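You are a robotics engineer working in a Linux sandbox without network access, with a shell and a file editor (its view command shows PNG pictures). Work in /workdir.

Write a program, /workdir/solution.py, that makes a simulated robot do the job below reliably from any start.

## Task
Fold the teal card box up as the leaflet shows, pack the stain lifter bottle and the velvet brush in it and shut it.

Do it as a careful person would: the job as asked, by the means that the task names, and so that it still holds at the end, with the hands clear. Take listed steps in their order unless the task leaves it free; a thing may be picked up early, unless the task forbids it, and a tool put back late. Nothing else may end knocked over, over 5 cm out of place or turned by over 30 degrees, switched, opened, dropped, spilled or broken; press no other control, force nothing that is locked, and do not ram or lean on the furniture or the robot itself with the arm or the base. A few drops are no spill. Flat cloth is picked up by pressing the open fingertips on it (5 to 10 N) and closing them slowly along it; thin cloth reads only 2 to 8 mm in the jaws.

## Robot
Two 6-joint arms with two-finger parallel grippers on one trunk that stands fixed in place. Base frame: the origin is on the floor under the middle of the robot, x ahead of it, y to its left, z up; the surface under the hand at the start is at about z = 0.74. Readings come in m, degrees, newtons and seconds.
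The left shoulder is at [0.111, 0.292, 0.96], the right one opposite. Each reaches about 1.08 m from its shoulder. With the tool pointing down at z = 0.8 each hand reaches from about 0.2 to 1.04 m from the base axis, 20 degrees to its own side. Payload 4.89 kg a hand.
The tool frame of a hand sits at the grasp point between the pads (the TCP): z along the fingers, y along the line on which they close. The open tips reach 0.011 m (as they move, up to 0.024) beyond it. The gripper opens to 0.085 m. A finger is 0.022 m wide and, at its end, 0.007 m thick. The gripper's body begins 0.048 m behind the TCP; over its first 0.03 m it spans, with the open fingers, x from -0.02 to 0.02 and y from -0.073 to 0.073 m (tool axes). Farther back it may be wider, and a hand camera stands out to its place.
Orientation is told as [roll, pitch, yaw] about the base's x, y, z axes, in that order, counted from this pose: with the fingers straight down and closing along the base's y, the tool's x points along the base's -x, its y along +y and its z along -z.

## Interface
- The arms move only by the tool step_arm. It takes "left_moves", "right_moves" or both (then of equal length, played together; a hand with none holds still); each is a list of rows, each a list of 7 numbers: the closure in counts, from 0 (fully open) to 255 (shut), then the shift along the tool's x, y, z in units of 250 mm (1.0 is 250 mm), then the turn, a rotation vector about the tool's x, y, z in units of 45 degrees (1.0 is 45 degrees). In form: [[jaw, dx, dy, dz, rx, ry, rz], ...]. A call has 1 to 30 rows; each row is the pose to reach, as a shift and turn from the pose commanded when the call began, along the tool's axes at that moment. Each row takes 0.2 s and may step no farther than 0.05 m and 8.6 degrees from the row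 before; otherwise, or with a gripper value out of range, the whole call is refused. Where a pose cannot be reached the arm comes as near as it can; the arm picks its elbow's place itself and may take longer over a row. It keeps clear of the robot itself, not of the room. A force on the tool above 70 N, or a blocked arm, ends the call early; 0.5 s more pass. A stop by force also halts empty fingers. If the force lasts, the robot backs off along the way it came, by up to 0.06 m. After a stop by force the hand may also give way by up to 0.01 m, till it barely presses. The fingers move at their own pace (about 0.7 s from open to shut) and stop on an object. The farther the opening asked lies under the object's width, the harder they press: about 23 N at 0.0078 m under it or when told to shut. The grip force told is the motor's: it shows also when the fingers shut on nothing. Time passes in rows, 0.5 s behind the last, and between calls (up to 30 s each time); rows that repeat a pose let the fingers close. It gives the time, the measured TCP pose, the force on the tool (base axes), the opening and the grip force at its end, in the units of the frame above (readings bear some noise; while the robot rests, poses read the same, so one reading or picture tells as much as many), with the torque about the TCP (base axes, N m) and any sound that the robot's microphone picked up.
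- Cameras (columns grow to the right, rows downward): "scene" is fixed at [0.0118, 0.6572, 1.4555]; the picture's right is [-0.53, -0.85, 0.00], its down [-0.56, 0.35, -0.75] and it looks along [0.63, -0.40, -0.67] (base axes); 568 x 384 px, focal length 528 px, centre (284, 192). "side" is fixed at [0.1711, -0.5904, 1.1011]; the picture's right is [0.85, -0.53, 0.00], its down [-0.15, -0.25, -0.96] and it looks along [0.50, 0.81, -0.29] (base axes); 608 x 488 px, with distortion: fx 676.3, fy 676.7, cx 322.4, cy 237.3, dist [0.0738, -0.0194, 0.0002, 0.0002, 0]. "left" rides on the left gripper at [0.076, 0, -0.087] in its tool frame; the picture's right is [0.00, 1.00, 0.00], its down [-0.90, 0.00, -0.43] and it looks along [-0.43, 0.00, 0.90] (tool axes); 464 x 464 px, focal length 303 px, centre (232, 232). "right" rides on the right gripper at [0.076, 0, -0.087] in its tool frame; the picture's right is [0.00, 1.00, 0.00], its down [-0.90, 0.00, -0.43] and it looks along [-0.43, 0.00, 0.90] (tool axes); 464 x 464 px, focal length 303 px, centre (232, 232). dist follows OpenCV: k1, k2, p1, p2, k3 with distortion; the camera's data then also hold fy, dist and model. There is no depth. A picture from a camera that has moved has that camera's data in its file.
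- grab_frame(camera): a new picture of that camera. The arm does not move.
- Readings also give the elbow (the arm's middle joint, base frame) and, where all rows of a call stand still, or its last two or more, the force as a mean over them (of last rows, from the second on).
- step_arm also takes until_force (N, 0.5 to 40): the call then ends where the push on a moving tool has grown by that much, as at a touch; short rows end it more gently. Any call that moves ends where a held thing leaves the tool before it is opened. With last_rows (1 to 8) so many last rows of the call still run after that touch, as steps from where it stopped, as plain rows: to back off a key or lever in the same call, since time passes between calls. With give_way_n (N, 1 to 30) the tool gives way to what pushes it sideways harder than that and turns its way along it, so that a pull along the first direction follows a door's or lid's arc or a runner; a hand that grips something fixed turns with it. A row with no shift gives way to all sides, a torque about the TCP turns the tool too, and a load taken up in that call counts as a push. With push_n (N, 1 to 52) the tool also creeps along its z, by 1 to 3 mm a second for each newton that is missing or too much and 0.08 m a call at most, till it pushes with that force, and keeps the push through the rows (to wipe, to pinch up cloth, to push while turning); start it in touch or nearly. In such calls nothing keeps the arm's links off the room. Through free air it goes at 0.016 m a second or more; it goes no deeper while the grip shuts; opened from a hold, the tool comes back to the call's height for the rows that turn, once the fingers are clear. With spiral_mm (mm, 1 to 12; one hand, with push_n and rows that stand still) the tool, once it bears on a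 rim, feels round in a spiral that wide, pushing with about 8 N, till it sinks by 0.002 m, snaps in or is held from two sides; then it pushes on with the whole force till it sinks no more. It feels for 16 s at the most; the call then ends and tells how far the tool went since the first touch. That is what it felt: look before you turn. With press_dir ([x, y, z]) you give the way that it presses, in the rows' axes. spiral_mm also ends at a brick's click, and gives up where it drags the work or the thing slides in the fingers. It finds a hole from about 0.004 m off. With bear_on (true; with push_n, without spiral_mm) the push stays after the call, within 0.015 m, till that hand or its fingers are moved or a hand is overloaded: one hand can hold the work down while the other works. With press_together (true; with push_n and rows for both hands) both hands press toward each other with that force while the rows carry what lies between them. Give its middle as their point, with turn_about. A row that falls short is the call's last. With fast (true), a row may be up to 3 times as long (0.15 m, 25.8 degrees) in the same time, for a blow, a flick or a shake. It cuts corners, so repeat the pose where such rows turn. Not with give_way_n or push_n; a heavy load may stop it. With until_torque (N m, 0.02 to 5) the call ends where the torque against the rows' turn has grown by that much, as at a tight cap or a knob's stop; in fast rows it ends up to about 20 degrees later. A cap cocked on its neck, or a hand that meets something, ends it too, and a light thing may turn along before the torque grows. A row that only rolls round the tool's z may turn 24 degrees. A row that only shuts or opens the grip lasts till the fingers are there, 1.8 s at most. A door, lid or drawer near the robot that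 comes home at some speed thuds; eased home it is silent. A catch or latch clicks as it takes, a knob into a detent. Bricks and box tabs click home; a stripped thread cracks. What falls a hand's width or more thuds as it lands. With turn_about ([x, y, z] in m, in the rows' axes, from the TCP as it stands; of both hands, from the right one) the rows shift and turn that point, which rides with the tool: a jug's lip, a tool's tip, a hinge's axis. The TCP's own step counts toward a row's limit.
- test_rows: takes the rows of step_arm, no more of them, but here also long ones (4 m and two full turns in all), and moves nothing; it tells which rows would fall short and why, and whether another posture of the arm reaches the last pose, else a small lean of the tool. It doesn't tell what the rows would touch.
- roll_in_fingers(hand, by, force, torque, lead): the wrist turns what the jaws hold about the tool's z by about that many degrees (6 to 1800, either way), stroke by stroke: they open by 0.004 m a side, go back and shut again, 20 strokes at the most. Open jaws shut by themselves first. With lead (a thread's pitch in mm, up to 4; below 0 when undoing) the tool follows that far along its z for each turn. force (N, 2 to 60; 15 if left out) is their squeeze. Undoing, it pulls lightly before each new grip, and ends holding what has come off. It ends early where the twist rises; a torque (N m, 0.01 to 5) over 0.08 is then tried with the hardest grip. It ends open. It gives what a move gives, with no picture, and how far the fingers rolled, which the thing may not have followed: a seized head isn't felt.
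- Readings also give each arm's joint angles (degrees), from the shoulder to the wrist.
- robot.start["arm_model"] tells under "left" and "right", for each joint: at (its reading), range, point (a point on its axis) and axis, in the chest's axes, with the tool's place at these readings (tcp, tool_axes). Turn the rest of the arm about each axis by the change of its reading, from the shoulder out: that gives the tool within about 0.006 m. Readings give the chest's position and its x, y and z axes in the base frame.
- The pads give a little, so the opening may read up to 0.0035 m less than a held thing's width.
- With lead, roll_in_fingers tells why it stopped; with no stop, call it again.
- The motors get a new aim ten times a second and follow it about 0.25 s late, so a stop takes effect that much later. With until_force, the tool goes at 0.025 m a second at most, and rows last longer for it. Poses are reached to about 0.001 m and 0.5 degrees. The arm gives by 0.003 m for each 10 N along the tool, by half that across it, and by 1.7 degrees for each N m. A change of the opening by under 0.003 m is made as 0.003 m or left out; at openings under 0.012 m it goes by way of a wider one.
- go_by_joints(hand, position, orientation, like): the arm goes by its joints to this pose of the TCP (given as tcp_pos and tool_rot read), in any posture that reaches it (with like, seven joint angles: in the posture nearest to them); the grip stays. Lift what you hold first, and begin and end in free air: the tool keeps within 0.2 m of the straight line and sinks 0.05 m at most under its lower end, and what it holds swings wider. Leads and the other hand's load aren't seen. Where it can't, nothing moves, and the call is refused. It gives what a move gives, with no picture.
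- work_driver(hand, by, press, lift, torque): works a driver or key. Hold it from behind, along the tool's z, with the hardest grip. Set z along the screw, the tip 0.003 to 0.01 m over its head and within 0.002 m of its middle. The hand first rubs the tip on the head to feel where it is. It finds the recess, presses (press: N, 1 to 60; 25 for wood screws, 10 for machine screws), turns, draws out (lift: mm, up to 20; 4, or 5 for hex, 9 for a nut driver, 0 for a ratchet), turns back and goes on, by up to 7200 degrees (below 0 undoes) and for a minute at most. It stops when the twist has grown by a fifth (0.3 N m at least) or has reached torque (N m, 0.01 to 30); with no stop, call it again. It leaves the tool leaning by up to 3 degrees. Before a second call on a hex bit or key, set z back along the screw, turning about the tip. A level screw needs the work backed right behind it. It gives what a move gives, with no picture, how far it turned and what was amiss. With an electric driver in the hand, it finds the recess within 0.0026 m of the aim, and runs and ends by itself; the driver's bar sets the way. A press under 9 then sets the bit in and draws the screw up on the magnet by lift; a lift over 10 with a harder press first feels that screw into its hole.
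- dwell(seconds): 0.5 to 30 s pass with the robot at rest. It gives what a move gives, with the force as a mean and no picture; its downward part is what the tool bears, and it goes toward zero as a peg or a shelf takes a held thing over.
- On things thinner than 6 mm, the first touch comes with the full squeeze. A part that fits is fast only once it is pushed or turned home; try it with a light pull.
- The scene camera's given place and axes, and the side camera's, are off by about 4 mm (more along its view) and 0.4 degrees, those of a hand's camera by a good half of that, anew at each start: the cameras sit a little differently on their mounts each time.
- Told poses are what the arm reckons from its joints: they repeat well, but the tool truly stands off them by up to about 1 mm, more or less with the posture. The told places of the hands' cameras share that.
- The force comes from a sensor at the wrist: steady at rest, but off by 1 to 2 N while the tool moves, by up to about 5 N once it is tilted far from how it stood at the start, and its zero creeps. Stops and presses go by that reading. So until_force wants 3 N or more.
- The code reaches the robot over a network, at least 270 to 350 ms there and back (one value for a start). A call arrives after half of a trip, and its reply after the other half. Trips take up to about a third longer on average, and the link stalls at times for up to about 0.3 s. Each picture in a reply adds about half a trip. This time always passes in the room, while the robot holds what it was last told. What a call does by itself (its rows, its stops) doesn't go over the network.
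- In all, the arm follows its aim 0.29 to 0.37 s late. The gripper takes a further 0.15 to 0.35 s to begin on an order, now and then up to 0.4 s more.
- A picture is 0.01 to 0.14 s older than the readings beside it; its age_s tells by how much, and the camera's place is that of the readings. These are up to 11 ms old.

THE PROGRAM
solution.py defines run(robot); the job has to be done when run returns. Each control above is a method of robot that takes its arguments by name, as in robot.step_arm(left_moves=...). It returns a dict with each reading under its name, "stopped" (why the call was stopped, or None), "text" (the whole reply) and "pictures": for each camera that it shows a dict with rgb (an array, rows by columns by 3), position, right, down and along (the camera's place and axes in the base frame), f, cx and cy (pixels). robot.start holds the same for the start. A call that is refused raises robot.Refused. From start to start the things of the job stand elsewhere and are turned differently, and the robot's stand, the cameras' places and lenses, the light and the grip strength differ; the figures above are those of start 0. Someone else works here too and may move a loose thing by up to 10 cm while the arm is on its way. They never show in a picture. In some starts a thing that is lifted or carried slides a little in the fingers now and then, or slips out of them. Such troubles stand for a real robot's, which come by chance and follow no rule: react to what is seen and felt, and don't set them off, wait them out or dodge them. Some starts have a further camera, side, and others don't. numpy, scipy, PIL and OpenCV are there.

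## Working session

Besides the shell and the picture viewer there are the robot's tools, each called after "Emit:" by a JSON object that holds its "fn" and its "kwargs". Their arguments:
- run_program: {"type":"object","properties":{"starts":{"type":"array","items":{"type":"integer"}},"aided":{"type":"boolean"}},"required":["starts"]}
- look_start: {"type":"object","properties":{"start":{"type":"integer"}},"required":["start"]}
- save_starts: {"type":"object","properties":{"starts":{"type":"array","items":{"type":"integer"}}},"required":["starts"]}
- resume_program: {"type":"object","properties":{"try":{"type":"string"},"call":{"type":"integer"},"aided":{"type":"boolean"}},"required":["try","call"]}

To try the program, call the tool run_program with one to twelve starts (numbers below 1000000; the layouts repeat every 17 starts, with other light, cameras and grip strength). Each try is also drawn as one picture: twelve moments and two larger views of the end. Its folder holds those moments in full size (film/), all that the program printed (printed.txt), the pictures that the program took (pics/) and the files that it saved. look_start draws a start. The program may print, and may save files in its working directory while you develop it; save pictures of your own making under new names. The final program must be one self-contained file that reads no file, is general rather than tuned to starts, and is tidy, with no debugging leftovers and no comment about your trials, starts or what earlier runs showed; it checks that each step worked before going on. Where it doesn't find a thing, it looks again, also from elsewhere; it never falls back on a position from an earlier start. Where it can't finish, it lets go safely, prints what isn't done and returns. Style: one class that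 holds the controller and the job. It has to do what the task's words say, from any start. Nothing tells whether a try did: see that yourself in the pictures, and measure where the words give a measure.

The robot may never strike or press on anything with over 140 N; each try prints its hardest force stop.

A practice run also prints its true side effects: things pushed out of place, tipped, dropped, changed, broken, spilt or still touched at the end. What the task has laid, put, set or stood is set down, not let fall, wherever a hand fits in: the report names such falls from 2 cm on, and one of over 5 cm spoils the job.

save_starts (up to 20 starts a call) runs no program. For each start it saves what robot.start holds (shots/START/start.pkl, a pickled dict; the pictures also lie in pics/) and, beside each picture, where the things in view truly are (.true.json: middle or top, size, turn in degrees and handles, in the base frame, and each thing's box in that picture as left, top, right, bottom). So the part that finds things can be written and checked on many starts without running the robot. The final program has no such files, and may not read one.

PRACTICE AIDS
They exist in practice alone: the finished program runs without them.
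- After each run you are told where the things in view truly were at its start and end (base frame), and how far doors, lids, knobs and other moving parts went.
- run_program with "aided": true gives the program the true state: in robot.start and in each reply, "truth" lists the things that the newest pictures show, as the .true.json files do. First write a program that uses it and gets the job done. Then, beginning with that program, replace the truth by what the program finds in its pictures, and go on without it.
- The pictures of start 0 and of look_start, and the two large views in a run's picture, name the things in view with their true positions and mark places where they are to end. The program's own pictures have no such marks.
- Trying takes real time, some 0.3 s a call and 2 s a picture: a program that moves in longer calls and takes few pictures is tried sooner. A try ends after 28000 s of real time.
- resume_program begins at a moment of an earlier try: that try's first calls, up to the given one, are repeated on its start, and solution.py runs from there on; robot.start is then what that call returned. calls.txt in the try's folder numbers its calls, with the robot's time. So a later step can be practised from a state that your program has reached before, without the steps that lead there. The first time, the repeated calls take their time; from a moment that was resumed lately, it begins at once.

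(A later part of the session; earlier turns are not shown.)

```bash
cd /workdir && wc -l src/*.py && cat src/0_head.py src/1_class.py src/2_motion.py
```

```text
   90 src/0_head.py
   63 src/1_class.py
  123 src/2_motion.py
  179 src/3_vision.py
   80 src/4_room.py
  263 src/5_prepare.py
  283 src/6_fold.py
    4 src/9_tail.py
 1085 total
"""Fold a roll-end card box, pack a bottle and a brush in it and shut it.

Lengths are in mm, angles in degrees and forces in N. The box frame has its origin on the table under the
middle of the box's floor, y toward the lid and x away from the robot (the blank is symmetric in x).
"""
import re
from itertools import product

import cv2
import numpy as np
from scipy.ndimage import binary_opening, distance_transform_edt, label, map_coordinates
from scipy.spatial.transform import Rotation

HANDS = ("left", "right")
X, Y, Z = np.eye(3)
OPEN = 85.3  # the widest gap of the fingers
SPAN = 795  # the most that upper arm and forearm are asked to span


def vec(*parts):
    return np.array(parts, float)


def sin(angle):
    return np.sin(np.radians(angle))


def cos(angle):
    return np.cos(np.radians(angle))


def turn(axis, angle):
    """Rotation matrix about a unit axis."""
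    cross = np.array([[0, -axis[2], axis[1]], [axis[2], 0, -axis[0]], [-axis[1], axis[0], 0]])
    return np.eye(3) + sin(angle) * cross + (1 - cos(angle)) * cross @ cross


def tool(yaw=0.0, lean=0.0):
    """Tool axes. Yaw 0 has the camera toward -x, 90 toward -y; a positive lean tips the wrist toward +y."""
    return turn(X, -lean) @ turn(Z, yaw) @ np.diag([-1.0, 1.0, -1.0])


def tip(x=0.0, y=0.0, gap=9.7):
    """A point on the end of the fingers in tool axes; they reach farther as they close."""
    return vec(x, y, np.sqrt(57.5 ** 2 - (gap / 2 - 5.6) ** 2) - 33)


def both_sides(*half):
    """A symmetric outline from its corners at x > 0."""
    return [*half, *[(-x, y) for x, y in half[::-1]]]


# The flat blank. Each panel: its parent, a point of its crease, the way out from the crease, its outline.
PANELS = {
    "floor": (None, (0, 0), Y, both_sides((91.4, -79.1), (91.4, 79.1))),
    "front wall": ("floor", (0, -79.1), -Y, both_sides((91.4, -127.2), (91.4, -79.1))),
    "wall top": ("front wall", (0, -127.2), -Y, both_sides((88.4, -133.9), (88.8, -127.2))),
    "inner wall": ("wall top", (0, -133.9), -Y, both_sides(
        (33, -179.7), (36, -183.3), (65, -183.3), (68, -179.7), (86, -179.7), (88.4, -133.9))),
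    "back wall": ("floor", (0, 79.1), Y, both_sides((91.4, 79.1), (91.4, 127))),
    "lid": ("back wall", (0, 127), Y, both_sides((87, 127), (87, 275.1))),
    "flap": ("lid", (0, 275.1), Y, both_sides((82, 275.1), (70, 313.8))),
}
SIDES = {"near": -1, "far": 1}
for which, sign in SIDES.items():
    for part, (parent, crease, way, corners) in {
        "side": ("floor", (91.4, 0), X, [(91.4, -75.7), (139.4, -75.7), (139.4, 75.7), (91.4, 75.7)]),
        "front ear": (which + " side", (0, -75.7), -Y,
                      [(94.5, -135.4), (128, -135.4), (137.5, -115), (137.5, -75.7), (94.5, -75.7)]),
        "back ear": (which + " side", (0, 75.7), Y, [(94.5, 75.7), (137.5, 75.7), (137.5, 110.5), (127.5, 130), (94.5, 130)]),
        "wing": ("lid", (87, 0), X, [(87, 133), (100, 138), (112, 150), (126.7, 176), (126.7, 251.5), (87, 267.4)]),
    }.items():
        PANELS[f"{which} {part}"] = (parent, (sign * crease[0], crease[1]), way * [sign, 1, 1],
                                     [(sign * x, y) for x, y in corners[::sign]])
CARD = 3.0
TABLE = 740.0
# The box's place and crease angles; "rocked" is 1 while the lid lies on the table and the tray stands up instead.
FLAT = {"x": 0.0, "y": 0.0, "z": TABLE, "yaw": 0.0, "rocked": 0, **dict.fromkeys(PANELS, 0.0)}
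# The ways in which the front wall's three panels come to rest: raised, creased at the top, and rolled in.
ROLL = [dict(zip(("front wall", "wall top", "inner wall"), angles)) for angles in ((45, 7, 19), (52, 50, 20), (90, 90, 90))]

# What the blank and the fingertips sweep while folding, and where a fingertip needs the table under it.
ZONE = both_sides((25, -213), (95, -188), (150, -132), (170, -25), (170, 5), (150, 130), (158, 185), (158, 230),
                  (130, 255), (75, 318), (25, 347))
FOOTHOLDS = [(-152, -10), (-140, 205), (0, -194), (0, 327)]

# The things to pack: length, width and height of the outline that shows, and yellowness against the table.
ITEMS = {"bottle": (97, 44, 12, (-1, -0.17)), "brush": (109, 38, 21, (-0.22, 0.1))}
CELL = 2.0
ROOM = np.stack(np.mgrid[340:1000:CELL, -340:940:CELL], -1)  # x and y of the cells of a top view


class BoxPacker:
    """Controller and job. self.state holds the box's place, its crease angles and the cameras' errors."""

    def __init__(self, robot):
        self.robot, self.reply = robot, robot.start
        self.shoulder = {hand: 1000 * (vec(*robot.start["chest position"]) + robot.start["arm_model"][hand]["point"][0])
                         for hand in HANDS}
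        self.aim = {hand: self.measured(hand) for hand in HANDS}
        self.opening = dict.fromkeys(HANDS, OPEN)
        self.state = dict(FLAT)
        self.mirror, self.fore, self.aft = 1, "right", "left"
        self.tint, self.bare, self.edge = {}, None, None
        self.items, self.held, self.heard = {}, None, ""

    def steps_of_job(self):
        return [
            ("find the blank, the bottle and the brush", self.survey),
            ("lay the blank where the hands have room", self.make_room),
            ("fold up the sides", self.fold_sides),
            ("turn in the front ears", self.fold_front_ears),
            ("raise the front wall", self.raise_front_wall),
            ("roll the inner wall over till it clicks", self.roll_inner_wall),
            ("turn in the back ears", self.fold_back_ears),
            ("raise the back wall", self.raise_back_wall),
            ("fold the lid's wings and flap", self.fold_lid),
            ("set the tray back on its floor", self.set_upright),
            ("pack the bottle", lambda: self.pack("bottle")),
            ("pack the brush", lambda: self.pack("brush")),
            ("shut the lid", self.shut),
        ]

    def run(self):
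        """Every step checks its own result and may be begun again; each gets three tries."""
        steps = self.steps_of_job()
        for number, (words, step) in enumerate(steps):
            for _ in range(3):
                try:
                    step()
                    break
                except (RuntimeError, self.robot.Refused) as trouble:
                    print(f"Trying to {words}: {trouble}")
                    self.let_go()
            else:
                print("Not done: " + "; ".join(words for words, _ in steps[number:]))
                return
        print("The box is folded, packed and shut.")

    def let_go(self):
        """Set down what is carried, release the card and draw both hands up."""
        for hand in HANDS:
            try:
                self.aim[hand] = self.measured(hand)
                if self.held == hand:
                    place, axes = self.aim[hand]
                    self.play({hand: [(vec(*place[:2], self.state["z"] + 22), axes)]}, until_force=5)
                    self.held = None
                if self.opening[hand] == 0 and self.gap(hand) > 1.5:
                    self.grip(hand, self.gap(hand) + 12)
                self.withdraw(hand)
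            except (RuntimeError, self.robot.Refused) as trouble:
                print(f"Letting go with the {hand} hand: {trouble}")

    # ------------------------------------------------------------------ arms

    def measured(self, hand):
        roll_pitch_yaw = Rotation.from_euler("xyz", self.reply[hand + "_tool_rot"], degrees=True)
        return 1000 * vec(*self.reply[hand + "_tcp_pos"]), roll_pitch_yaw.as_matrix() @ tool()

    def force(self, hand):
        return vec(*self.reply[hand + "_force"])

    def gap(self, hand):
        return 1000 * self.reply[hand + "_finger_gap"]

    def stretch(self, hand, tips, along):
        """How far the upper arm and forearm must span to put the fingertips there, pointing along."""
        side = np.sign(self.shoulder[hand][1])
        wrist = tips - 266 * along - self.shoulder[hand]
        bearing = np.arctan2(wrist[..., 1], wrist[..., 0]) + side * np.arcsin(133 / np.hypot(wrist[..., 0], wrist[..., 1]))
        across = np.stack([-np.sin(bearing), np.cos(bearing), 0 * bearing], -1)
        link = np.cross(along, across)
        return np.linalg.norm(wrist + 133 * side * across - 100 * link / np.linalg.norm(link, axis=-1, keepdims=True), axis=-1)

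    @staticmethod
    def split(axes):
        """Tool axes as a lean (rotation vector) and a yaw; blending these keeps the wrist within its range."""
        hinge = np.cross(-Z, axes[:, 2])
        lean = hinge / np.sinc(np.arccos(np.clip(-axes[2, 2], -1, 1)) / np.pi)
        upright = Rotation.from_rotvec(-lean).as_matrix() @ axes
        return np.r_[np.degrees(lean), np.degrees(np.arctan2(-upright[1, 0], -upright[0, 0]))]

    def rows(self, start, poses, pace):
        """Poses on straight lines from start through the given ones, at most pace mm and 8 degrees apart."""
        out = []
        for end in poses:
            a, b = self.split(start[1]), self.split(end[1])
            swing = np.linalg.norm(b[:3] - a[:3]) + abs(b[3] - a[3])
            count = int(max(1, np.ceil(np.linalg.norm(end[0] - start[0]) / pace), np.ceil(swing / 8)))
            for share in np.arange(1, count + 1) / count:
                mix = a + share * (b - a)
                axes = Rotation.from_rotvec(mix[:3], degrees=True).as_matrix() @ tool(mix[3])
                out.append((start[0] + share * (end[0] - start[0]), axes))
            start = end
        return out

    def play(self, tracks, pace=42, wait=0, free=False, **options):
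        """Move one or both hands through poses in the base frame; returns whether until_force ended the move.

        wait adds seconds at the last pose. free says that the hands end in the air, where the measured
        pose tells what was commanded.
        """
        rows = {hand: self.rows(self.aim[hand], poses, pace) for hand, poses in tracks.items()}
        count = max(map(len, rows.values())) + int(round(wait / 0.2))
        rows = {hand: poses + poses[-1:] * (count - len(poses)) for hand, poses in rows.items()}
        for first in range(0, count, 30):
            moves = {}
            for hand, poses in rows.items():
                place, axes = self.aim[hand]
                closure = float(np.clip(255 * (1 - self.opening[hand] / OPEN), 0, 255))
                moves[hand + "_moves"] = [
                    [closure, *(axes.T @ (p - place) / 250).tolist(),
                     *(Rotation.from_matrix(axes.T @ r).as_rotvec(degrees=True) / 45).tolist()]
                    for p, r in poses[first:first + 30]]
                self.aim[hand] = poses[first:first + 30][-1]
            self.reply = self.robot.step_arm(**moves, **options)
            self.heard += str(self.reply.get("heard") or "")
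            short = re.search(r".*out of reach.*", self.reply["text"])
            if self.reply["stopped"] or short:
                self.aim = {hand: self.measured(hand) for hand in HANDS}
                if short or "until_force" not in options:
                    raise RuntimeError(short.group(0) if short else self.reply["stopped"])
                return True
        if free:
            self.aim.update({hand: self.measured(hand) for hand in rows})
        return False

    def grip(self, hand, opening):
        self.opening[hand] = opening
        self.play({hand: [self.aim[hand]]}, wait=0.8)

    def withdraw(self, hand, height=110):
        """Draw a hand back along its fingers, then straight up, till its tips are at that height."""
        place, axes = self.aim[hand]
        short = self.state["z"] + height - (place + axes @ tip())[2]
        if short > 1:
            back = min(short, 25) * -axes[:, 2]
            self.play({hand: [(place + back, axes), (place + back + Z * (short - back[2]), axes)]}, free=True)

    def frame(self, state=None):
        """Origin and axes of the box frame; they are mirrored where that makes x point away from the robot."""
        state = state or self.state
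        return vec(state["x"], state["y"], state["z"]), turn(Z, state["yaw"]) @ np.diag([self.mirror, 1, 1])

    def error(self, hand, kind, state=None):
        """How far a hand's "arm" stands off its told place, or its camera's "mount" or "tilt" off the told one."""
        return vec(*[(state or self.state).get((hand, kind, i), 0) for i in range(3)])

    def pose(self, hand, place, axes, point=tip()):
        """The TCP pose that puts a point of the tool on a place in the base frame."""
        return place - axes @ point - self.error(hand, "arm"), axes

    def poses(self, hand, places, axes, point=tip(), state=None):
        """The same for places in the box frame; axes is one for all, or a list with one for each."""
        origin, basis = self.frame(state)
        flip = vec(1, self.mirror, 1)
        each = axes if isinstance(axes, list) else [axes] * len(places)
        return [self.pose(hand, origin + basis @ place, basis @ r * flip, point * flip) for place, r in zip(places, each)]

    def go(self, hand, places, axes, point=tip(), **options):
        return self.play({hand: self.poses(hand, places, axes, point)}, **options)

    def where(self, hand, point=tip()):
        """Where a point of the tool is, in the box frame."""
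        origin, basis = self.frame()
        place, axes = self.measured(hand)
        return basis.T @ (place + axes @ (point * [1, self.mirror, 1]) + self.error(hand, "arm") - origin)

    def hover(self, hand, place, axes, point=tip(), opening=0):
        """Take a hand over the box's walls to a place in the air."""
        rise = self.aim[hand][0] + Z * max(85 - self.where(hand)[2], 0), self.aim[hand][1]
        self.opening[hand] = opening
        self.play({hand: [rise, *self.poses(hand, [(*place[:2], max(place[2], 85))], axes, point)]}, free=True)
        if place[2] < 85:
            self.go(hand, [place], axes, point, pace=20, free=True)
```

```bash
cd /workdir && cat src/3_vision.py src/4_room.py
```

```text
    # ------------------------------------------------------------------ pictures

    def photo(self, hand):
        """A picture from a hand's camera. Its label is 1 on teal card, -1 on the room and 0 on the robot."""
        picture = self.robot.grab_frame(camera=hand)["pictures"][hand]
        view = {"hand": hand, "place": 1000 * vec(*picture["position"]), "f": picture["f"],
                "axes": np.array([picture["right"], picture["down"], picture["along"]], float),
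                "centre": vec(picture["cx"], picture["cy"]) - 0.5, "rgb": picture["rgb"].astype(np.float32)}
        clear = np.ones(view["rgb"].shape[:2], np.uint8)
        place, axes = self.measured(hand)
        half, end = self.gap(hand) / 2, tip(gap=max(self.gap(hand), 9.7))[2]
        finger = (12, half - 2, end), (12, half + 9, end), (14, half + 18, end - 40), (14, half - 2, end - 45)
        links = (10, half, end - 43), (10, half + 33, end - 43), (10, 74, -60), (18, half - 8, -62)
        palm = (16, 0, -48), (16, 40, -48), (30, 40, -70), (30, 0, -70)
        for part, side in product((finger, links, palm), (-1, 1)):
            corners = vec(*[(x * wide, side * y, z) for x in (-1, 1) for wide, y, z in part])
            cv2.fillConvexPoly(clear, cv2.convexHull(np.int32(self.project(view, corners @ axes.T + place))), 0)
        red, green, _ = cv2.split(cv2.GaussianBlur(view["rgb"], (0, 0), 0.8))
        card, room = green > 1.3 * red + 6, (green < 1.05 * red) & (red > 75)
        view.update(clear=clear.astype(np.float32), teal=green - red, label=(card.astype(np.float32) - room) * clear)
        return view

    def camera(self, view, state=None):
        """Place and axes of a view's camera, with the errors of its mount and arm taken out."""
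        hand = view["hand"]
        axes = Rotation.from_rotvec(self.error(hand, "tilt", state), degrees=True).as_matrix() @ view["axes"]
        return view["place"] + self.error(hand, "mount", state) @ view["axes"] + self.error(hand, "arm", state), axes

    def project(self, view, points, state=None):
        place, axes = self.camera(view, state)
        local = (points - place) @ axes.T
        return view["centre"] + view["f"] * local[..., :2] / np.maximum(local[..., 2:], 5)

    @staticmethod
    def sample(image, pixels):
        """An image's values at a two-dimensional array of pixels; 0 outside it."""
        return cv2.remap(image, pixels.astype(np.float32), None, cv2.INTER_LINEAR)

    # ------------------------------------------------------------------ finding the box

    def placed(self, state):
        """For each panel, the matrix and shift that take its flat points to the base frame."""
        origin, basis = self.frame(state)
        rock, pivot = turn(X, -state["rocked"] * state["back wall"]), vec(0, 79.1, CARD / 2)
        out = {None: (basis @ rock, origin + basis @ (pivot - rock @ pivot))}
        for name, (parent, crease, way, _) in PANELS.items():
            axes, shift = out[parent]
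            fold, pivot = turn((way[1], -way[0], 0), state.get(name, 0)), vec(*crease, CARD / 2)
            out[name] = axes @ fold, shift + axes @ (pivot - fold @ pivot)
        return out

    def faces(self, view, state):
        """For each panel, the corners (on the flat blank) and pixels of the face that the camera sees."""
        eye, placed, out = self.camera(view, state)[0], self.placed(state), {}
        for name, (*_, corners) in PANELS.items():
            axes, shift = placed[name]
            flat = np.c_[corners, np.full(len(corners), CARD * (axes[:, 2] @ (eye - shift) > CARD / 2))]
            out[name] = flat, self.project(view, flat @ axes.T + shift, state)
        return out

    def silhouette(self, view, state):
        mask = np.zeros(view["label"].shape, np.float32)
        for _, pixels in self.faces(view, state).values():
            cv2.fillPoly(mask, [np.round(8 * pixels).astype(np.int32)], 1, shift=3)
        return mask

    def agreement(self, views, state):
        """Teal pixels less pixels of the room that the box would cover."""
        return sum(float((self.silhouette(view, state) * view["label"]).sum()) for view in views)

    def search(self, views, reach, swing):
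        """Shift and turn the box, as it is folded, to where it covers the most teal."""
        placed, points = self.placed(self.state), []
        grid = np.mgrid[-135:140:18, -178:314:18].reshape(2, -1).T
        for name, (*_, corners) in PANELS.items():
            inside = [(*p, CARD) for p in grid.tolist() if cv2.pointPolygonTest(np.float32(corners), p, False) > 0]
            points += [placed[name][0] @ p + placed[name][1] for p in inside]
        for step, reach, swing in ((10, reach, swing), (3, 9, 4.5)):
            origin, best = self.frame()[0], (-np.inf,)
            shifts = np.mgrid[-reach:reach + 1:step, -reach:reach + 1:step, 0:1].reshape(3, -1).T
            for angle in np.arange(-swing, swing + 1, step / 2):
                turned = (points - origin) @ turn(Z, angle).T + origin
                score = sum(self.sample(view["label"], self.project(view, turned + shifts[:, None])).sum(1)
                            for view in views)
                if score.max() > best[0]:
                    best = score.max(), shifts[score.argmax()], angle, turned
            _, shift, angle, turned = best
            points = turned + shift
            self.state.update(x=origin[0] + shift[0], y=origin[1] + shift[1], yaw=self.state["yaw"] + angle)

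    def scan(self, views, options):
        """Adopt the set of crease angles that agrees best with the pictures, leaning to the expected one."""
        self.state.update(max(options, key=lambda angles: self.agreement(views, {**self.state, **angles})
                              - 6 * sum(abs(angle - self.state[name]) for name, angle in angles.items())))

    def edges(self, view, band):
        """Match points of the box's outline with teal edges at most band pixels away.

        Gives for each match its panel's number, its place on the flat blank, the outward normal in the
        picture and the edge's pixel; and the number of outline points that lay in clear view.
        """
        owners, points, normals = [], [], []
        for number, (flat, corners) in enumerate(self.faces(view, self.state).values()):
            sense = np.sign(cv2.contourArea(np.float32(corners), True))
            for a, b, along in zip(flat, np.roll(flat, -1, 0), np.roll(corners, -1, 0) - corners):
                count = int(min(np.linalg.norm(b - a) / 3, np.linalg.norm(along) / 5))
                owners += [number] * count
                points += list(np.linspace(a, b, count + 2)[1:-1])
                normals += [sense * vec(along[1], -along[0]) / (np.linalg.norm(along) + 1e-9)] * count
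        owners, points, normals = np.array(owners), np.array(points), np.array(normals)
        pixels = self.project(view, self.on_box(owners, points, self.state))
        offsets = np.arange(-band - 3, band + 3.1, 0.5)
        lines = pixels[:, None] + offsets[:, None] * normals[:, None]
        covered, kind = self.sample(self.silhouette(view, self.state), lines), self.sample(view["label"], lines)
        usable = ((covered[:, (offsets > 2) & (offsets < 6)].max(1) < 0.5) & (covered[:, offsets == -3][:, 0] > 0.5)
                  & (self.sample(view["clear"], lines)[:, abs(offsets) < 5].min(1) > 0.9))
        teal = self.sample(view["teal"], lines)
        drop = (teal[:, 5:-7] - teal[:, 7:-5]) * (kind[:, :-12] > 0.5) * (kind[:, 12:] < -0.5)
        inner = offsets[6:-6]
        peak = np.argmax(drop * (1 - 0.3 * abs(inner) / band), 1)
        height = drop[np.arange(len(drop)), peak]
        weight = np.maximum(drop - 0.5 * height[:, None], 0) * (abs(inner - inner[peak][:, None]) < 2.1)
        found = usable & (height > 3.5)
        targets = pixels[found] + ((weight @ inner)[found] / weight.sum(1)[found])[:, None] * normals[found]
        telling = (abs(kind[:, abs(offsets) == 4]) > 0.5).all(1)
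        return owners[found], points[found], normals[found], targets, int((found | usable & telling).sum())

    def on_box(self, owners, points, state):
        """Points of the flat blank, each with its panel's number, in the base frame."""
        axes, shifts = map(np.array, zip(*map(self.placed(state).get, PANELS)))
        return np.einsum("nij,nj->ni", axes[owners], points) + shifts[owners]

    def fit(self, views, spread, bands=(14, 9, 5, 3, 3)):
        """Fit the entries of the state named in spread (each with its likely error) to the teal edges.

        Returns for each view how many points of the outline lie on an edge, and how many are in clear view.
        """
        keys, scale = list(spread), vec(*spread.values())
        prior = values = vec(*[self.state.get(key, 0) for key in keys])

        def misses(matches, trial):
            state = {**self.state, **dict(zip(keys, trial))}
            return np.concatenate([((self.project(view, self.on_box(owners, points, state), state) - targets) * normals).sum(1)
                                   for view, (owners, points, normals, targets, _) in zip(views, matches)])

        for band in bands:
            matches = [self.edges(view, band) for view in views]
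            miss, step = misses(matches, values), np.zeros(len(keys))
            slope = np.stack([(misses(matches, values + 0.01 * unit) - miss) / 0.01 for unit in np.eye(len(keys))], 1)
            for _ in range(6):
                weight = 0.3 / (1 + ((miss + slope @ step) / (band / 2.5)) ** 2) ** 2
                step = -np.linalg.solve(slope.T @ (weight[:, None] * slope) + np.diag(scale ** -2.0),
                                        slope.T @ (weight * miss) + (values - prior) / scale ** 2)
            values = values + step
            self.state.update(zip(keys, values))
        close = np.split(abs(miss + slope @ step) < 2.5, np.cumsum([len(match[0]) for match in matches]))
        return np.array([(hits.sum(), match[4]) for hits, match in zip(close, matches)])

    def locate(self, *doubtful, hands=HANDS, options=({},)):
        """Bring the box's place and angles up to date from new pictures, and return those.

        The doubtful creases may be at any angle; options are sets of angles of which one holds.
        """
        views, before = [self.photo(hand) for hand in hands], dict(self.state)
        ways = [before["rocked"], 1 - before["rocked"]] if before["back wall"] > 5 else [before["rocked"]]
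        for (reach, swing), rocked in product(((0, 0), (20, 5), (130, 40)), ways):
            self.state = {**before, "rocked": rocked}
            if reach:
                self.search(views, reach, swing)
            self.scan(views, options)
            for name in doubtful:
                self.scan(views, [{name: angle} for angle in (self.state[name], *range(0, 131, 5))])
            spread = {name: 10 if name in doubtful else 4 for name in PANELS if name in doubtful or self.state[name] != 0}
            hits, seen = self.fit(views, {"x": 6, "y": 6, "yaw": 2, **spread}).sum(0)
            if hits > max(0.7 * seen, 30):
                return views
        self.state = before
        raise RuntimeError("the box doesn't look as expected")

    # ------------------------------------------------------------------ the table and the things on it

    def footprint(self, corners, state=None):
        """An outline in the box frame as x and y in the base frame."""
        origin, basis = self.frame(state)
        return origin[:2] + np.array(corners, float) @ basis[:2, :2].T

    @staticmethod
    def cells(*outlines, grow=0):
        """The cells of ROOM that lie within grow of any of the outlines."""
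        inside = np.zeros(ROOM.shape[:2], np.uint8)
        for outline in outlines:
            cv2.fillPoly(inside, [np.round((outline - ROOM[0, 0]) / CELL)[:, ::-1].astype(np.int32)], 1)
        return CELL * distance_transform_edt(inside == 0) <= grow

    def from_above(self, view, height):
        """A view on a level plane over ROOM: its colours, their yellowness against the table's, a weight."""
        points = np.dstack([ROOM, np.full(ROOM.shape[:2], self.state["z"] + height)])
        pixels, sight = self.project(view, points), points - view["place"]
        seen = self.sample(cv2.erode(view["clear"], np.ones((7, 7)), borderValue=0), pixels) > 0.99
        colours = self.sample(view["rgb"], pixels) + 5
        yellow = 1 - colours[..., 2] / colours[..., 1] - self.tint.get(view["hand"], 0)
        return colours, yellow, seen * (300 * abs(sight[..., 2]) / (sight ** 2).sum(-1)) ** 3

    def map_table(self, views):
        """Learn the table's tint in each camera, its front and right edges, and the cells that are free."""
        blank = self.cells(*[self.footprint(panel[3]) for panel in PANELS.values()], grow=6)
        rim = ~blank & self.cells(self.footprint(both_sides((139, -180), (139, 314))), grow=60)
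        self.tint, above = {}, []
        for view in views:
            colours, yellow, weight = self.from_above(view, 0)
            red, green, _ = cv2.split(colours)
            warm = (green < 1.05 * red) & (green > 0.62 * red) & (red > 80)
            above.append((view["hand"], yellow, warm, weight * np.where(green > 240, 0.02, 1)))
        for hand in HANDS:
            self.tint[hand] = np.median(np.concatenate(
                [yellow[rim & warm & (weight > 0.05)] for seer, yellow, warm, weight in above if seer == hand]))
        votes = sum(weight * np.where(warm & (yellow > self.tint[hand] - 0.13), 2, -1)
                    for hand, yellow, warm, weight in above)
        bare = binary_opening((cv2.GaussianBlur(votes, (0, 0), 1.5) > 0) | blank, iterations=3)
        parts = label(bare)[0]
        self.bare = parts == np.bincount(parts[blank & bare]).argmax()
        wood = self.bare & ~blank
        self.edge = vec(np.median(ROOM[wood.argmax(0), 0, 0][wood.any(0)]), np.median(ROOM[0, wood.argmax(1), 1][wood.any(1)]))
        self.bare &= (ROOM > self.edge).all(-1)

    def spot(self, name, views, allowed, lift=0):
        """The best match for an item's outline among the allowed cells: its middle, its heading and a score."""
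        length, width, height, tints = ITEMS[name]
        slopes, tint, total = 0, 0, 1e-3
        for view in views:
            colours, yellow, weight = self.from_above(view, height + lift)
            level = -yellow / 0.03 if name == "bottle" else np.log(colours.sum(-1)) / 0.025
            slopes = slopes + weight * np.array(np.gradient(cv2.GaussianBlur(level, (0, 0), 1.2)))
            tint, total = tint + weight * yellow, total + weight
        slopes, tint = np.float32(slopes / total), tint / total
        allowed = allowed & (cv2.blur(np.float32((tint > tints[0]) & (tint < tints[1])), (13, 13)) > 0.7)

        def match(heading):
            along, across = vec(cos(heading), sin(heading)), vec(-sin(heading), cos(heading))
            sides = []
            for normal, depth, way, span in ((along, length, across, width - 22), (across, width, along, length - 26)):
                rise = np.tanh(np.tensordot(np.float32(normal), slopes, 1))
                for side in (-1, 1):
                    points = side * normal * depth / 2 + np.linspace(-span, span, span // 7 + 1)[:, None] / 2 * way
                    sides.append(-side * np.mean([np.roll(rise, p, (0, 1)) for p in np.int32(np.round(-points / CELL))], 0))
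            return (np.mean(sides, 0) + np.min(sides, 0)) / 2 * allowed

        rough = max(range(0, 180, 6), key=lambda angle: match(angle).max())
        angles = rough + np.arange(-9, 9.1, 1.5)
        scores = np.array([match(angle) for angle in angles])
        near = np.linalg.norm(ROOM - ROOM[np.unravel_index(scores.argmax(), scores.shape)[1:]], axis=-1) < 12
        weights = np.maximum(scores[:, near] - 0.8 * scores.max(), 1e-9)
        middle, heading = np.average(ROOM[near], 0, weights.sum(0)), np.average(angles, weights=weights.sum(1))
        if name == "bottle":
            along = vec(cos(heading), sin(heading))
            ahead, behind = (tint[np.linalg.norm(ROOM - middle - side * 58 * along, axis=-1) < 9].mean() for side in (1, -1))
            middle = middle + 10 * along * (1 if ahead > behind else -1)
        return middle, heading, scores.max()
```

```bash
cd /workdir && cat src/5_prepare.py
```

```text
    def find(self, name, views, near=None):
        """Note where an item lies on the table, if the views show it (within 140 mm of near, if given)."""
        allowed = distance_transform_edt(distance_transform_edt(~self.bare) < 25) > 22
        if near is not None:
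            allowed = allowed & (np.linalg.norm(ROOM - near, axis=-1) < 140)
        middle, heading, score = self.spot(name, views, allowed)
        self.items.pop(name, None)
        if score > 0.7:
            self.items[name] = middle, heading
        return name in self.items

    def look_over(self, shift=(0, 0)):
        """Pictures from high over the table, with the fingers open and shut so that they hide different parts."""
        for hand in HANDS:
            self.withdraw(hand, 250)
        views = []
        for opening in (OPEN, 0):
            self.opening = dict.fromkeys(HANDS, opening)
            self.play({hand: [(vec(550 + shift[0], y + shift[1], TABLE + 320), tool())]
                       for hand, y in zip(HANDS, (580, 20))}, wait=0.6, free=True)
            views += [self.photo(hand) for hand in HANDS]
        return views

    def look_for(self, name):
        for shift in ((0, 0), (60, -110), (30, 110), (-70, 0)):
            if self.find(name, self.look_over(shift)):
                return
        raise RuntimeError(f"the {name} isn't to be seen")

    # ------------------------------------------------------------------ getting ready

    def survey(self):
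        """Find the blank, calibrate both cameras on it, feel the table's height and map what lies about."""
        for shift in ((0, 0), (0, -150), (0, 150)):
            views = self.look_over(shift)
            plane = np.dstack([ROOM, np.full(ROOM.shape[:2], TABLE)])
            parts = label(sum(self.sample(view["label"], self.project(view, plane)) for view in views) > 0.5)[0]
            largest = parts == np.argmax(np.r_[0, np.bincount(parts.ravel())[1:]])
            if parts.any() and largest.sum() * CELL ** 2 > 50000:
                break
        else:
            raise RuntimeError("the blank isn't to be seen")
        middle = ROOM[largest].mean(0)
        self.state = {**FLAT, "x": middle[0], "y": middle[1]}
        self.search(views, 110, 180)
        self.mirror = 1 if cos(self.state["yaw"]) > 0 else -1
        self.aft, self.fore = HANDS[::self.mirror]
        for yaw in (-90, 90):
            self.play({hand: [(vec(min(middle[0], 620), middle[1] + side * 175, TABLE + 200), tool(yaw))]
                       for hand, side in zip(HANDS, (1, -1))}, free=True)
            views += [self.photo(hand) for hand in HANDS]
        spread = {"x": 10, "y": 10, "yaw": 5}
        for hand in HANDS:
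            spread.update({(hand, kind, i): size for kind, size in (("mount", 3), ("tilt", 0.25)) for i in range(3)})
            spread.update({(hand, "arm", i): 1 for i in range(2)})
        rough = dict(self.state)
        if any(hits < 0.75 * seen - 10 for hits, seen in self.fit(views, {**spread, "z": 15})):
            raise RuntimeError("the pictures of the blank don't agree")
        heights = {hand: self.feel_table(hand) for hand in HANDS}
        self.state = {**rough, "z": np.mean(list(heights.values()))}
        self.state.update({(hand, "arm", 2): self.state["z"] - height for hand, height in heights.items()})
        self.fit(views, spread)
        self.map_table(views)
        for name in ITEMS:
            if not self.find(name, views):
                self.look_for(name)

    def own_end(self, hand):
        """Where along the flat blank a hand presses on it: on the last panel at its own end."""
        return 290 if hand == self.aft else -157

    def feel_table(self, hand):
        """The table's height as this arm tells it."""
        y = self.own_end(hand)
        self.hover(hand, (0, y, 18), tool())
        if not self.go(hand, [(0, y, -12)], tool(), pace=2.5, until_force=4):
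            raise RuntimeError("the table isn't where it was seen")
        self.go(hand, [self.where(hand) - 2.5 * Z], tool(), wait=0.4)
        height = self.state["z"] + self.where(hand)[2] - 2.3
        self.go(hand, [(0, y, 150)], tool(), free=True)
        return height

    def outline(self, middle, heading, length=118, width=44):
        """Corners of a rectangle on the table."""
        return middle + np.array(both_sides((length / 2, -width / 2), (length / 2, width / 2))) @ turn(Z, heading)[:2, :2].T

    def clearance(self, taken):
        """A function that gives the distance of base points from the cells taken, below 0 among them."""
        field = CELL * (distance_transform_edt(~taken) - distance_transform_edt(taken))
        return lambda points: map_coordinates(field, np.moveaxis((points - ROOM[0, 0]) / CELL, -1, 0), order=1, mode="nearest")

    def standing(self):
        """The cells of things that must stay where they are."""
        loose = self.cells(*[self.outline(*place) for place in self.items.values()], grow=14)
        return binary_opening(~self.bare & ~loose & (ROOM > self.edge + 12).all(-1), iterations=6)

    def plan(self):
        """The nearest place for the blank that leaves both arms reach and room; it stays if that is nearly as good."""
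        now = vec(self.state["x"], self.state["y"], (self.state["yaw"] + 90) % 180 - 90)
        options = np.vstack([now, np.mgrid[540:721:6, -240:241:10, -15:16:3].reshape(3, -1).T + (0, now[1], 0)])
        along = self.mirror * np.stack([-sin(options[:, 2]), cos(options[:, 2])], 1)
        out = np.stack([cos(options[:, 2]), sin(options[:, 2])], 1)

        def spots(points):
            points = np.array(points, float)
            return options[:, None, :2] + points[:, :1] * out[:, None] + points[:, 1:2] * along[:, None]

        def excess(hand, x, y, z, lean=0):
            tips = np.c_[spots([(x, y)])[:, 0], np.full(len(options), self.state["z"] + z)]
            return np.maximum(self.stretch(hand, tips, np.c_[-sin(lean) * along, np.full(len(options), -cos(lean))]) - SPAN, 0)

        rim = np.concatenate([np.linspace(a, b, 4) for a, b in zip(ZONE, np.roll(ZONE, 1, 0))])
        room = self.clearance(self.standing())(spots(rim)).min(1)
        footing = (spots(FOOTHOLDS) - self.edge).min((1, 2))
        cost = 0.03 * np.linalg.norm(options[:, :2] - now[:2], axis=1) + 0.1 * abs(options[:, 2] - now[2])
        cost[1:] += 2.5
        cost += 0.2 * abs(options[:, 2]) + 3 * np.maximum(abs(options[:, 2]) - 15, 0)
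        cost += sum(0.3 * np.maximum(22 - margin, 0) + 4 * np.maximum(6 - margin, 0) for margin in (room, footing))
        cost += 3 * (excess(self.fore, 157, -10, 85) + excess(self.fore, 0, 165, 85, -25) + excess(self.aft, 0, 50, 85, 30)
                     + excess(self.aft, 0, 2, 200, 30) + excess(self.aft, -87, 160, 130, 10)
                     + np.minimum(excess(self.fore, 145, 200, 85), excess(self.aft, 136, 118, 85)))
        for place in self.items.values():
            margin = self.clearance(self.cells(self.outline(*place)))(spots(rim)).min(1)
            offset = place[0] - options[:, :2]
            within = (abs((offset * out).sum(1)) < 140) & (abs((offset * along).sum(1) - 65) < 250)
            cost += np.where(within | (margin < 8), 22, 0.2 * np.maximum(20 - margin, 0))
        x, y, yaw = options[cost.argmin()]
        return {**self.state, "x": x, "y": y, "yaw": self.state["yaw"] + yaw - now[2]}

    def between(self, goal, share):
        return {**self.state, **{key: self.state[key] + share * (goal[key] - self.state[key]) for key in ("x", "y", "yaw")}}

    def make_room(self):
        """Put aside what lies in the way and drag the blank to its working place with a finger of each hand."""
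        def move(heights, state=None, **options):
            self.play({hand: self.poses(hand, [(0, self.own_end(hand), z) for z in heights], tool(), state=state)
                       for hand in HANDS}, **options)

        self.look_with_both()
        for _ in range(10):
            goal = self.plan()
            blank = [self.footprint(panel[3], self.between(goal, share))
                     for panel in PANELS.values() for share in np.linspace(0, 1, 6)]
            needed = self.cells(self.footprint(ZONE, goal), *blank)
            for name, place in list(self.items.items()):
                if (needed & self.cells(self.outline(*place), grow=2)).any():
                    self.put_aside(name, needed)
                    self.look_with_both()
            distance = np.linalg.norm(self.footprint(ZONE, goal) - self.footprint(ZONE), axis=1).max()
            if distance < 3:
                return
            move([85, 14], free=True)
            move([-2], pace=5)
            aim = self.between(goal, min(1.25 * distance + 3, 150) / distance)
            for share in np.linspace(0, 1, 4)[1:]:
                move([-2], self.between(aim, share), pace=9)
            move([170], aim, free=True)
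            self.state = self.between(aim, 0.65)
            self.locate()
        raise RuntimeError("the blank doesn't come to its place")

    def put_aside(self, name, needed):
        """Lay an item on the nearest free part of the table."""
        middle, heading = self.items[name]
        hand = self.carrier(middle)
        others = self.cells(*[self.outline(*place) for other, place in self.items.items() if other != name])
        room, apart = self.clearance(self.standing() | others), self.clearance(needed)
        options = ROOM[::5, ::5].reshape(-1, 2)
        tips = np.c_[options, np.full(len(options), self.state["z"] + 130)]
        base = 0.03 * np.linalg.norm(options - middle, axis=1) + np.maximum(self.stretch(hand, tips, -Z) - SPAN + 20, 0)
        best = (np.inf,)
        for way in range(0, 180, 15):
            ends = self.outline((0, 0), way)
            body = options[:, None] + np.concatenate([ends, (ends + np.roll(ends, 1, 0)) / 2])
            fingers = options[:, None] + self.outline((0, 0), way, 30, 110)
            cost = base + 0.02 * abs((way - heading + 90) % 180 - 90)
            for margin, wanted in ((room(body).min(1), 25), (room(fingers).min(1), 20), (apart(body).min(1), 20),
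                                   ((body - self.edge).min((1, 2)) + 10, 25)):
                cost = cost + 0.3 * np.maximum(wanted - margin, 0) + 3 * np.maximum(6 - margin, 0)
            best = min(best, (cost.min(), cost.argmin(), way))
        self.carry(name, hand, options[best[1]], best[2], 0, [45])
        self.items[name] = options[best[1]], best[2]

    # ------------------------------------------------------------------ carrying the items

    def carrier(self, *places):
        """The hand that reaches these places best without going far onto the other's side."""
        tips = np.c_[places, np.full(len(places), self.state["z"] + 100)]
        across = {"left": 120 - tips[:, 1].min(), "right": tips[:, 1].max() - 400}
        return min(HANDS, key=lambda hand: self.stretch(hand, tips, -Z).max() + max(across[hand], 0))

    def stand_by(self, hand):
        """Take a hand out of the other's way."""
        self.withdraw(hand, 205)
        self.play({hand: [(vec(470, 680 if hand == "left" else -250, TABLE + 300), tool())]}, free=True)

    def grips(self, hand, middle, heading, target, way, height):
        """Tool axes for taking an item and for laying it down; a lean along the item adds reach."""
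        best = (np.inf,)
        for lean in (0, -15, 15, -30, 30):
            for flip_taken, flip_laid in np.ndindex(2, 2):
                taken = tool(heading + 180 * flip_taken) @ turn(Y, lean)
                laid = tool(way + 180 * flip_laid) @ turn(Y, lean)
                cost = 0.5 * abs(lean) + 20 * max(-taken[0, 2], 0)
                for place, axes, z in ((middle, taken, max(height, 130)), (target, laid, height)):
                    yaw = abs(self.split(axes)[3])
                    cost += 0.05 * yaw + 3 * max(yaw - 108, 0)
                    cost += 3 * max(self.stretch(hand, vec(*place, self.state["z"] + z), axes[:, 2]) - SPAN, 0)
                if cost < best[0]:
                    best = cost, taken, laid, tip(gap=40) + 11 * abs(np.tan(np.radians(lean))) * Z
        return best[1:]

    def carry(self, name, hand, target, way, floor, heights):
        """Take an item and lay it at target, heading way, on a floor of that height.

        heights are those of the fingertips at evenly spaced points of the way.
        """
        width, table = ITEMS[name][1], self.state["z"]
        self.stand_by(HANDS[hand == "left"])
        for _ in range(8):
            if name not in self.items:
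                self.look_for(name)
            middle, heading = self.items[name]
            taken, laid, point = self.grips(hand, middle, heading, target, way, max(heights))

            def over(place, z, axes=taken):
                return self.pose(hand, vec(*place, table + z), axes, point)

            self.opening[hand] = width + 28
            self.withdraw(hand, max(*heights, 130))
            self.play({hand: [over(middle, max(*heights, 130)), over(middle, 130)]}, free=True)
            if not self.find(name, [self.photo(hand)], middle):
                continue
            swing = (self.items[name][1] - heading + 90) % 180 - 90
            if np.linalg.norm(self.items[name][0] - middle) > 15 or abs(swing) > 10:
                continue
            middle, taken = self.items[name][0], turn(Z, swing) @ taken
            self.play({hand: [over(middle, 34, taken)]}, pace=25, free=True)
            if self.play({hand: [over(middle, 4, taken)]}, until_force=6):
                continue
            self.grip(hand, 0)
            if abs(self.gap(hand) - width) < 5:
                break
            self.grip(hand, width + 28)
        else:
            raise RuntimeError(f"the {name} can't be taken")
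        self.held = hand
        del self.items[name]
        shares = np.linspace(0, 1, max(len(heights), 2))
        blend = self.rows((vec(0, 0, 0), taken), [(vec(len(shares) * 20, 0, 0), laid)], 1)
        track = [over(middle + share * (target - middle), z, blend[int(share * (len(blend) - 1))][1])
                 for share, z in zip(shares, np.resize(heights, len(shares)))]
        self.play({hand: [over(middle, 20, taken)]}, pace=8)
        self.play({hand: track}, pace=25, free=True)
        if abs(self.gap(hand) - width) > 5:
            raise RuntimeError(f"the {name} slipped out of the fingers")
        self.play({hand: [over(target, floor + 3, laid)]}, until_force=6)
        if self.where(hand, point)[2] > floor + 16:
            raise RuntimeError(f"the {name} doesn't go down")
        self.grip(hand, width + 9)
        self.held = None
        self.play({hand: [over(target, floor + 35, laid), over(target, 130, laid)]}, pace=20, free=True)
```

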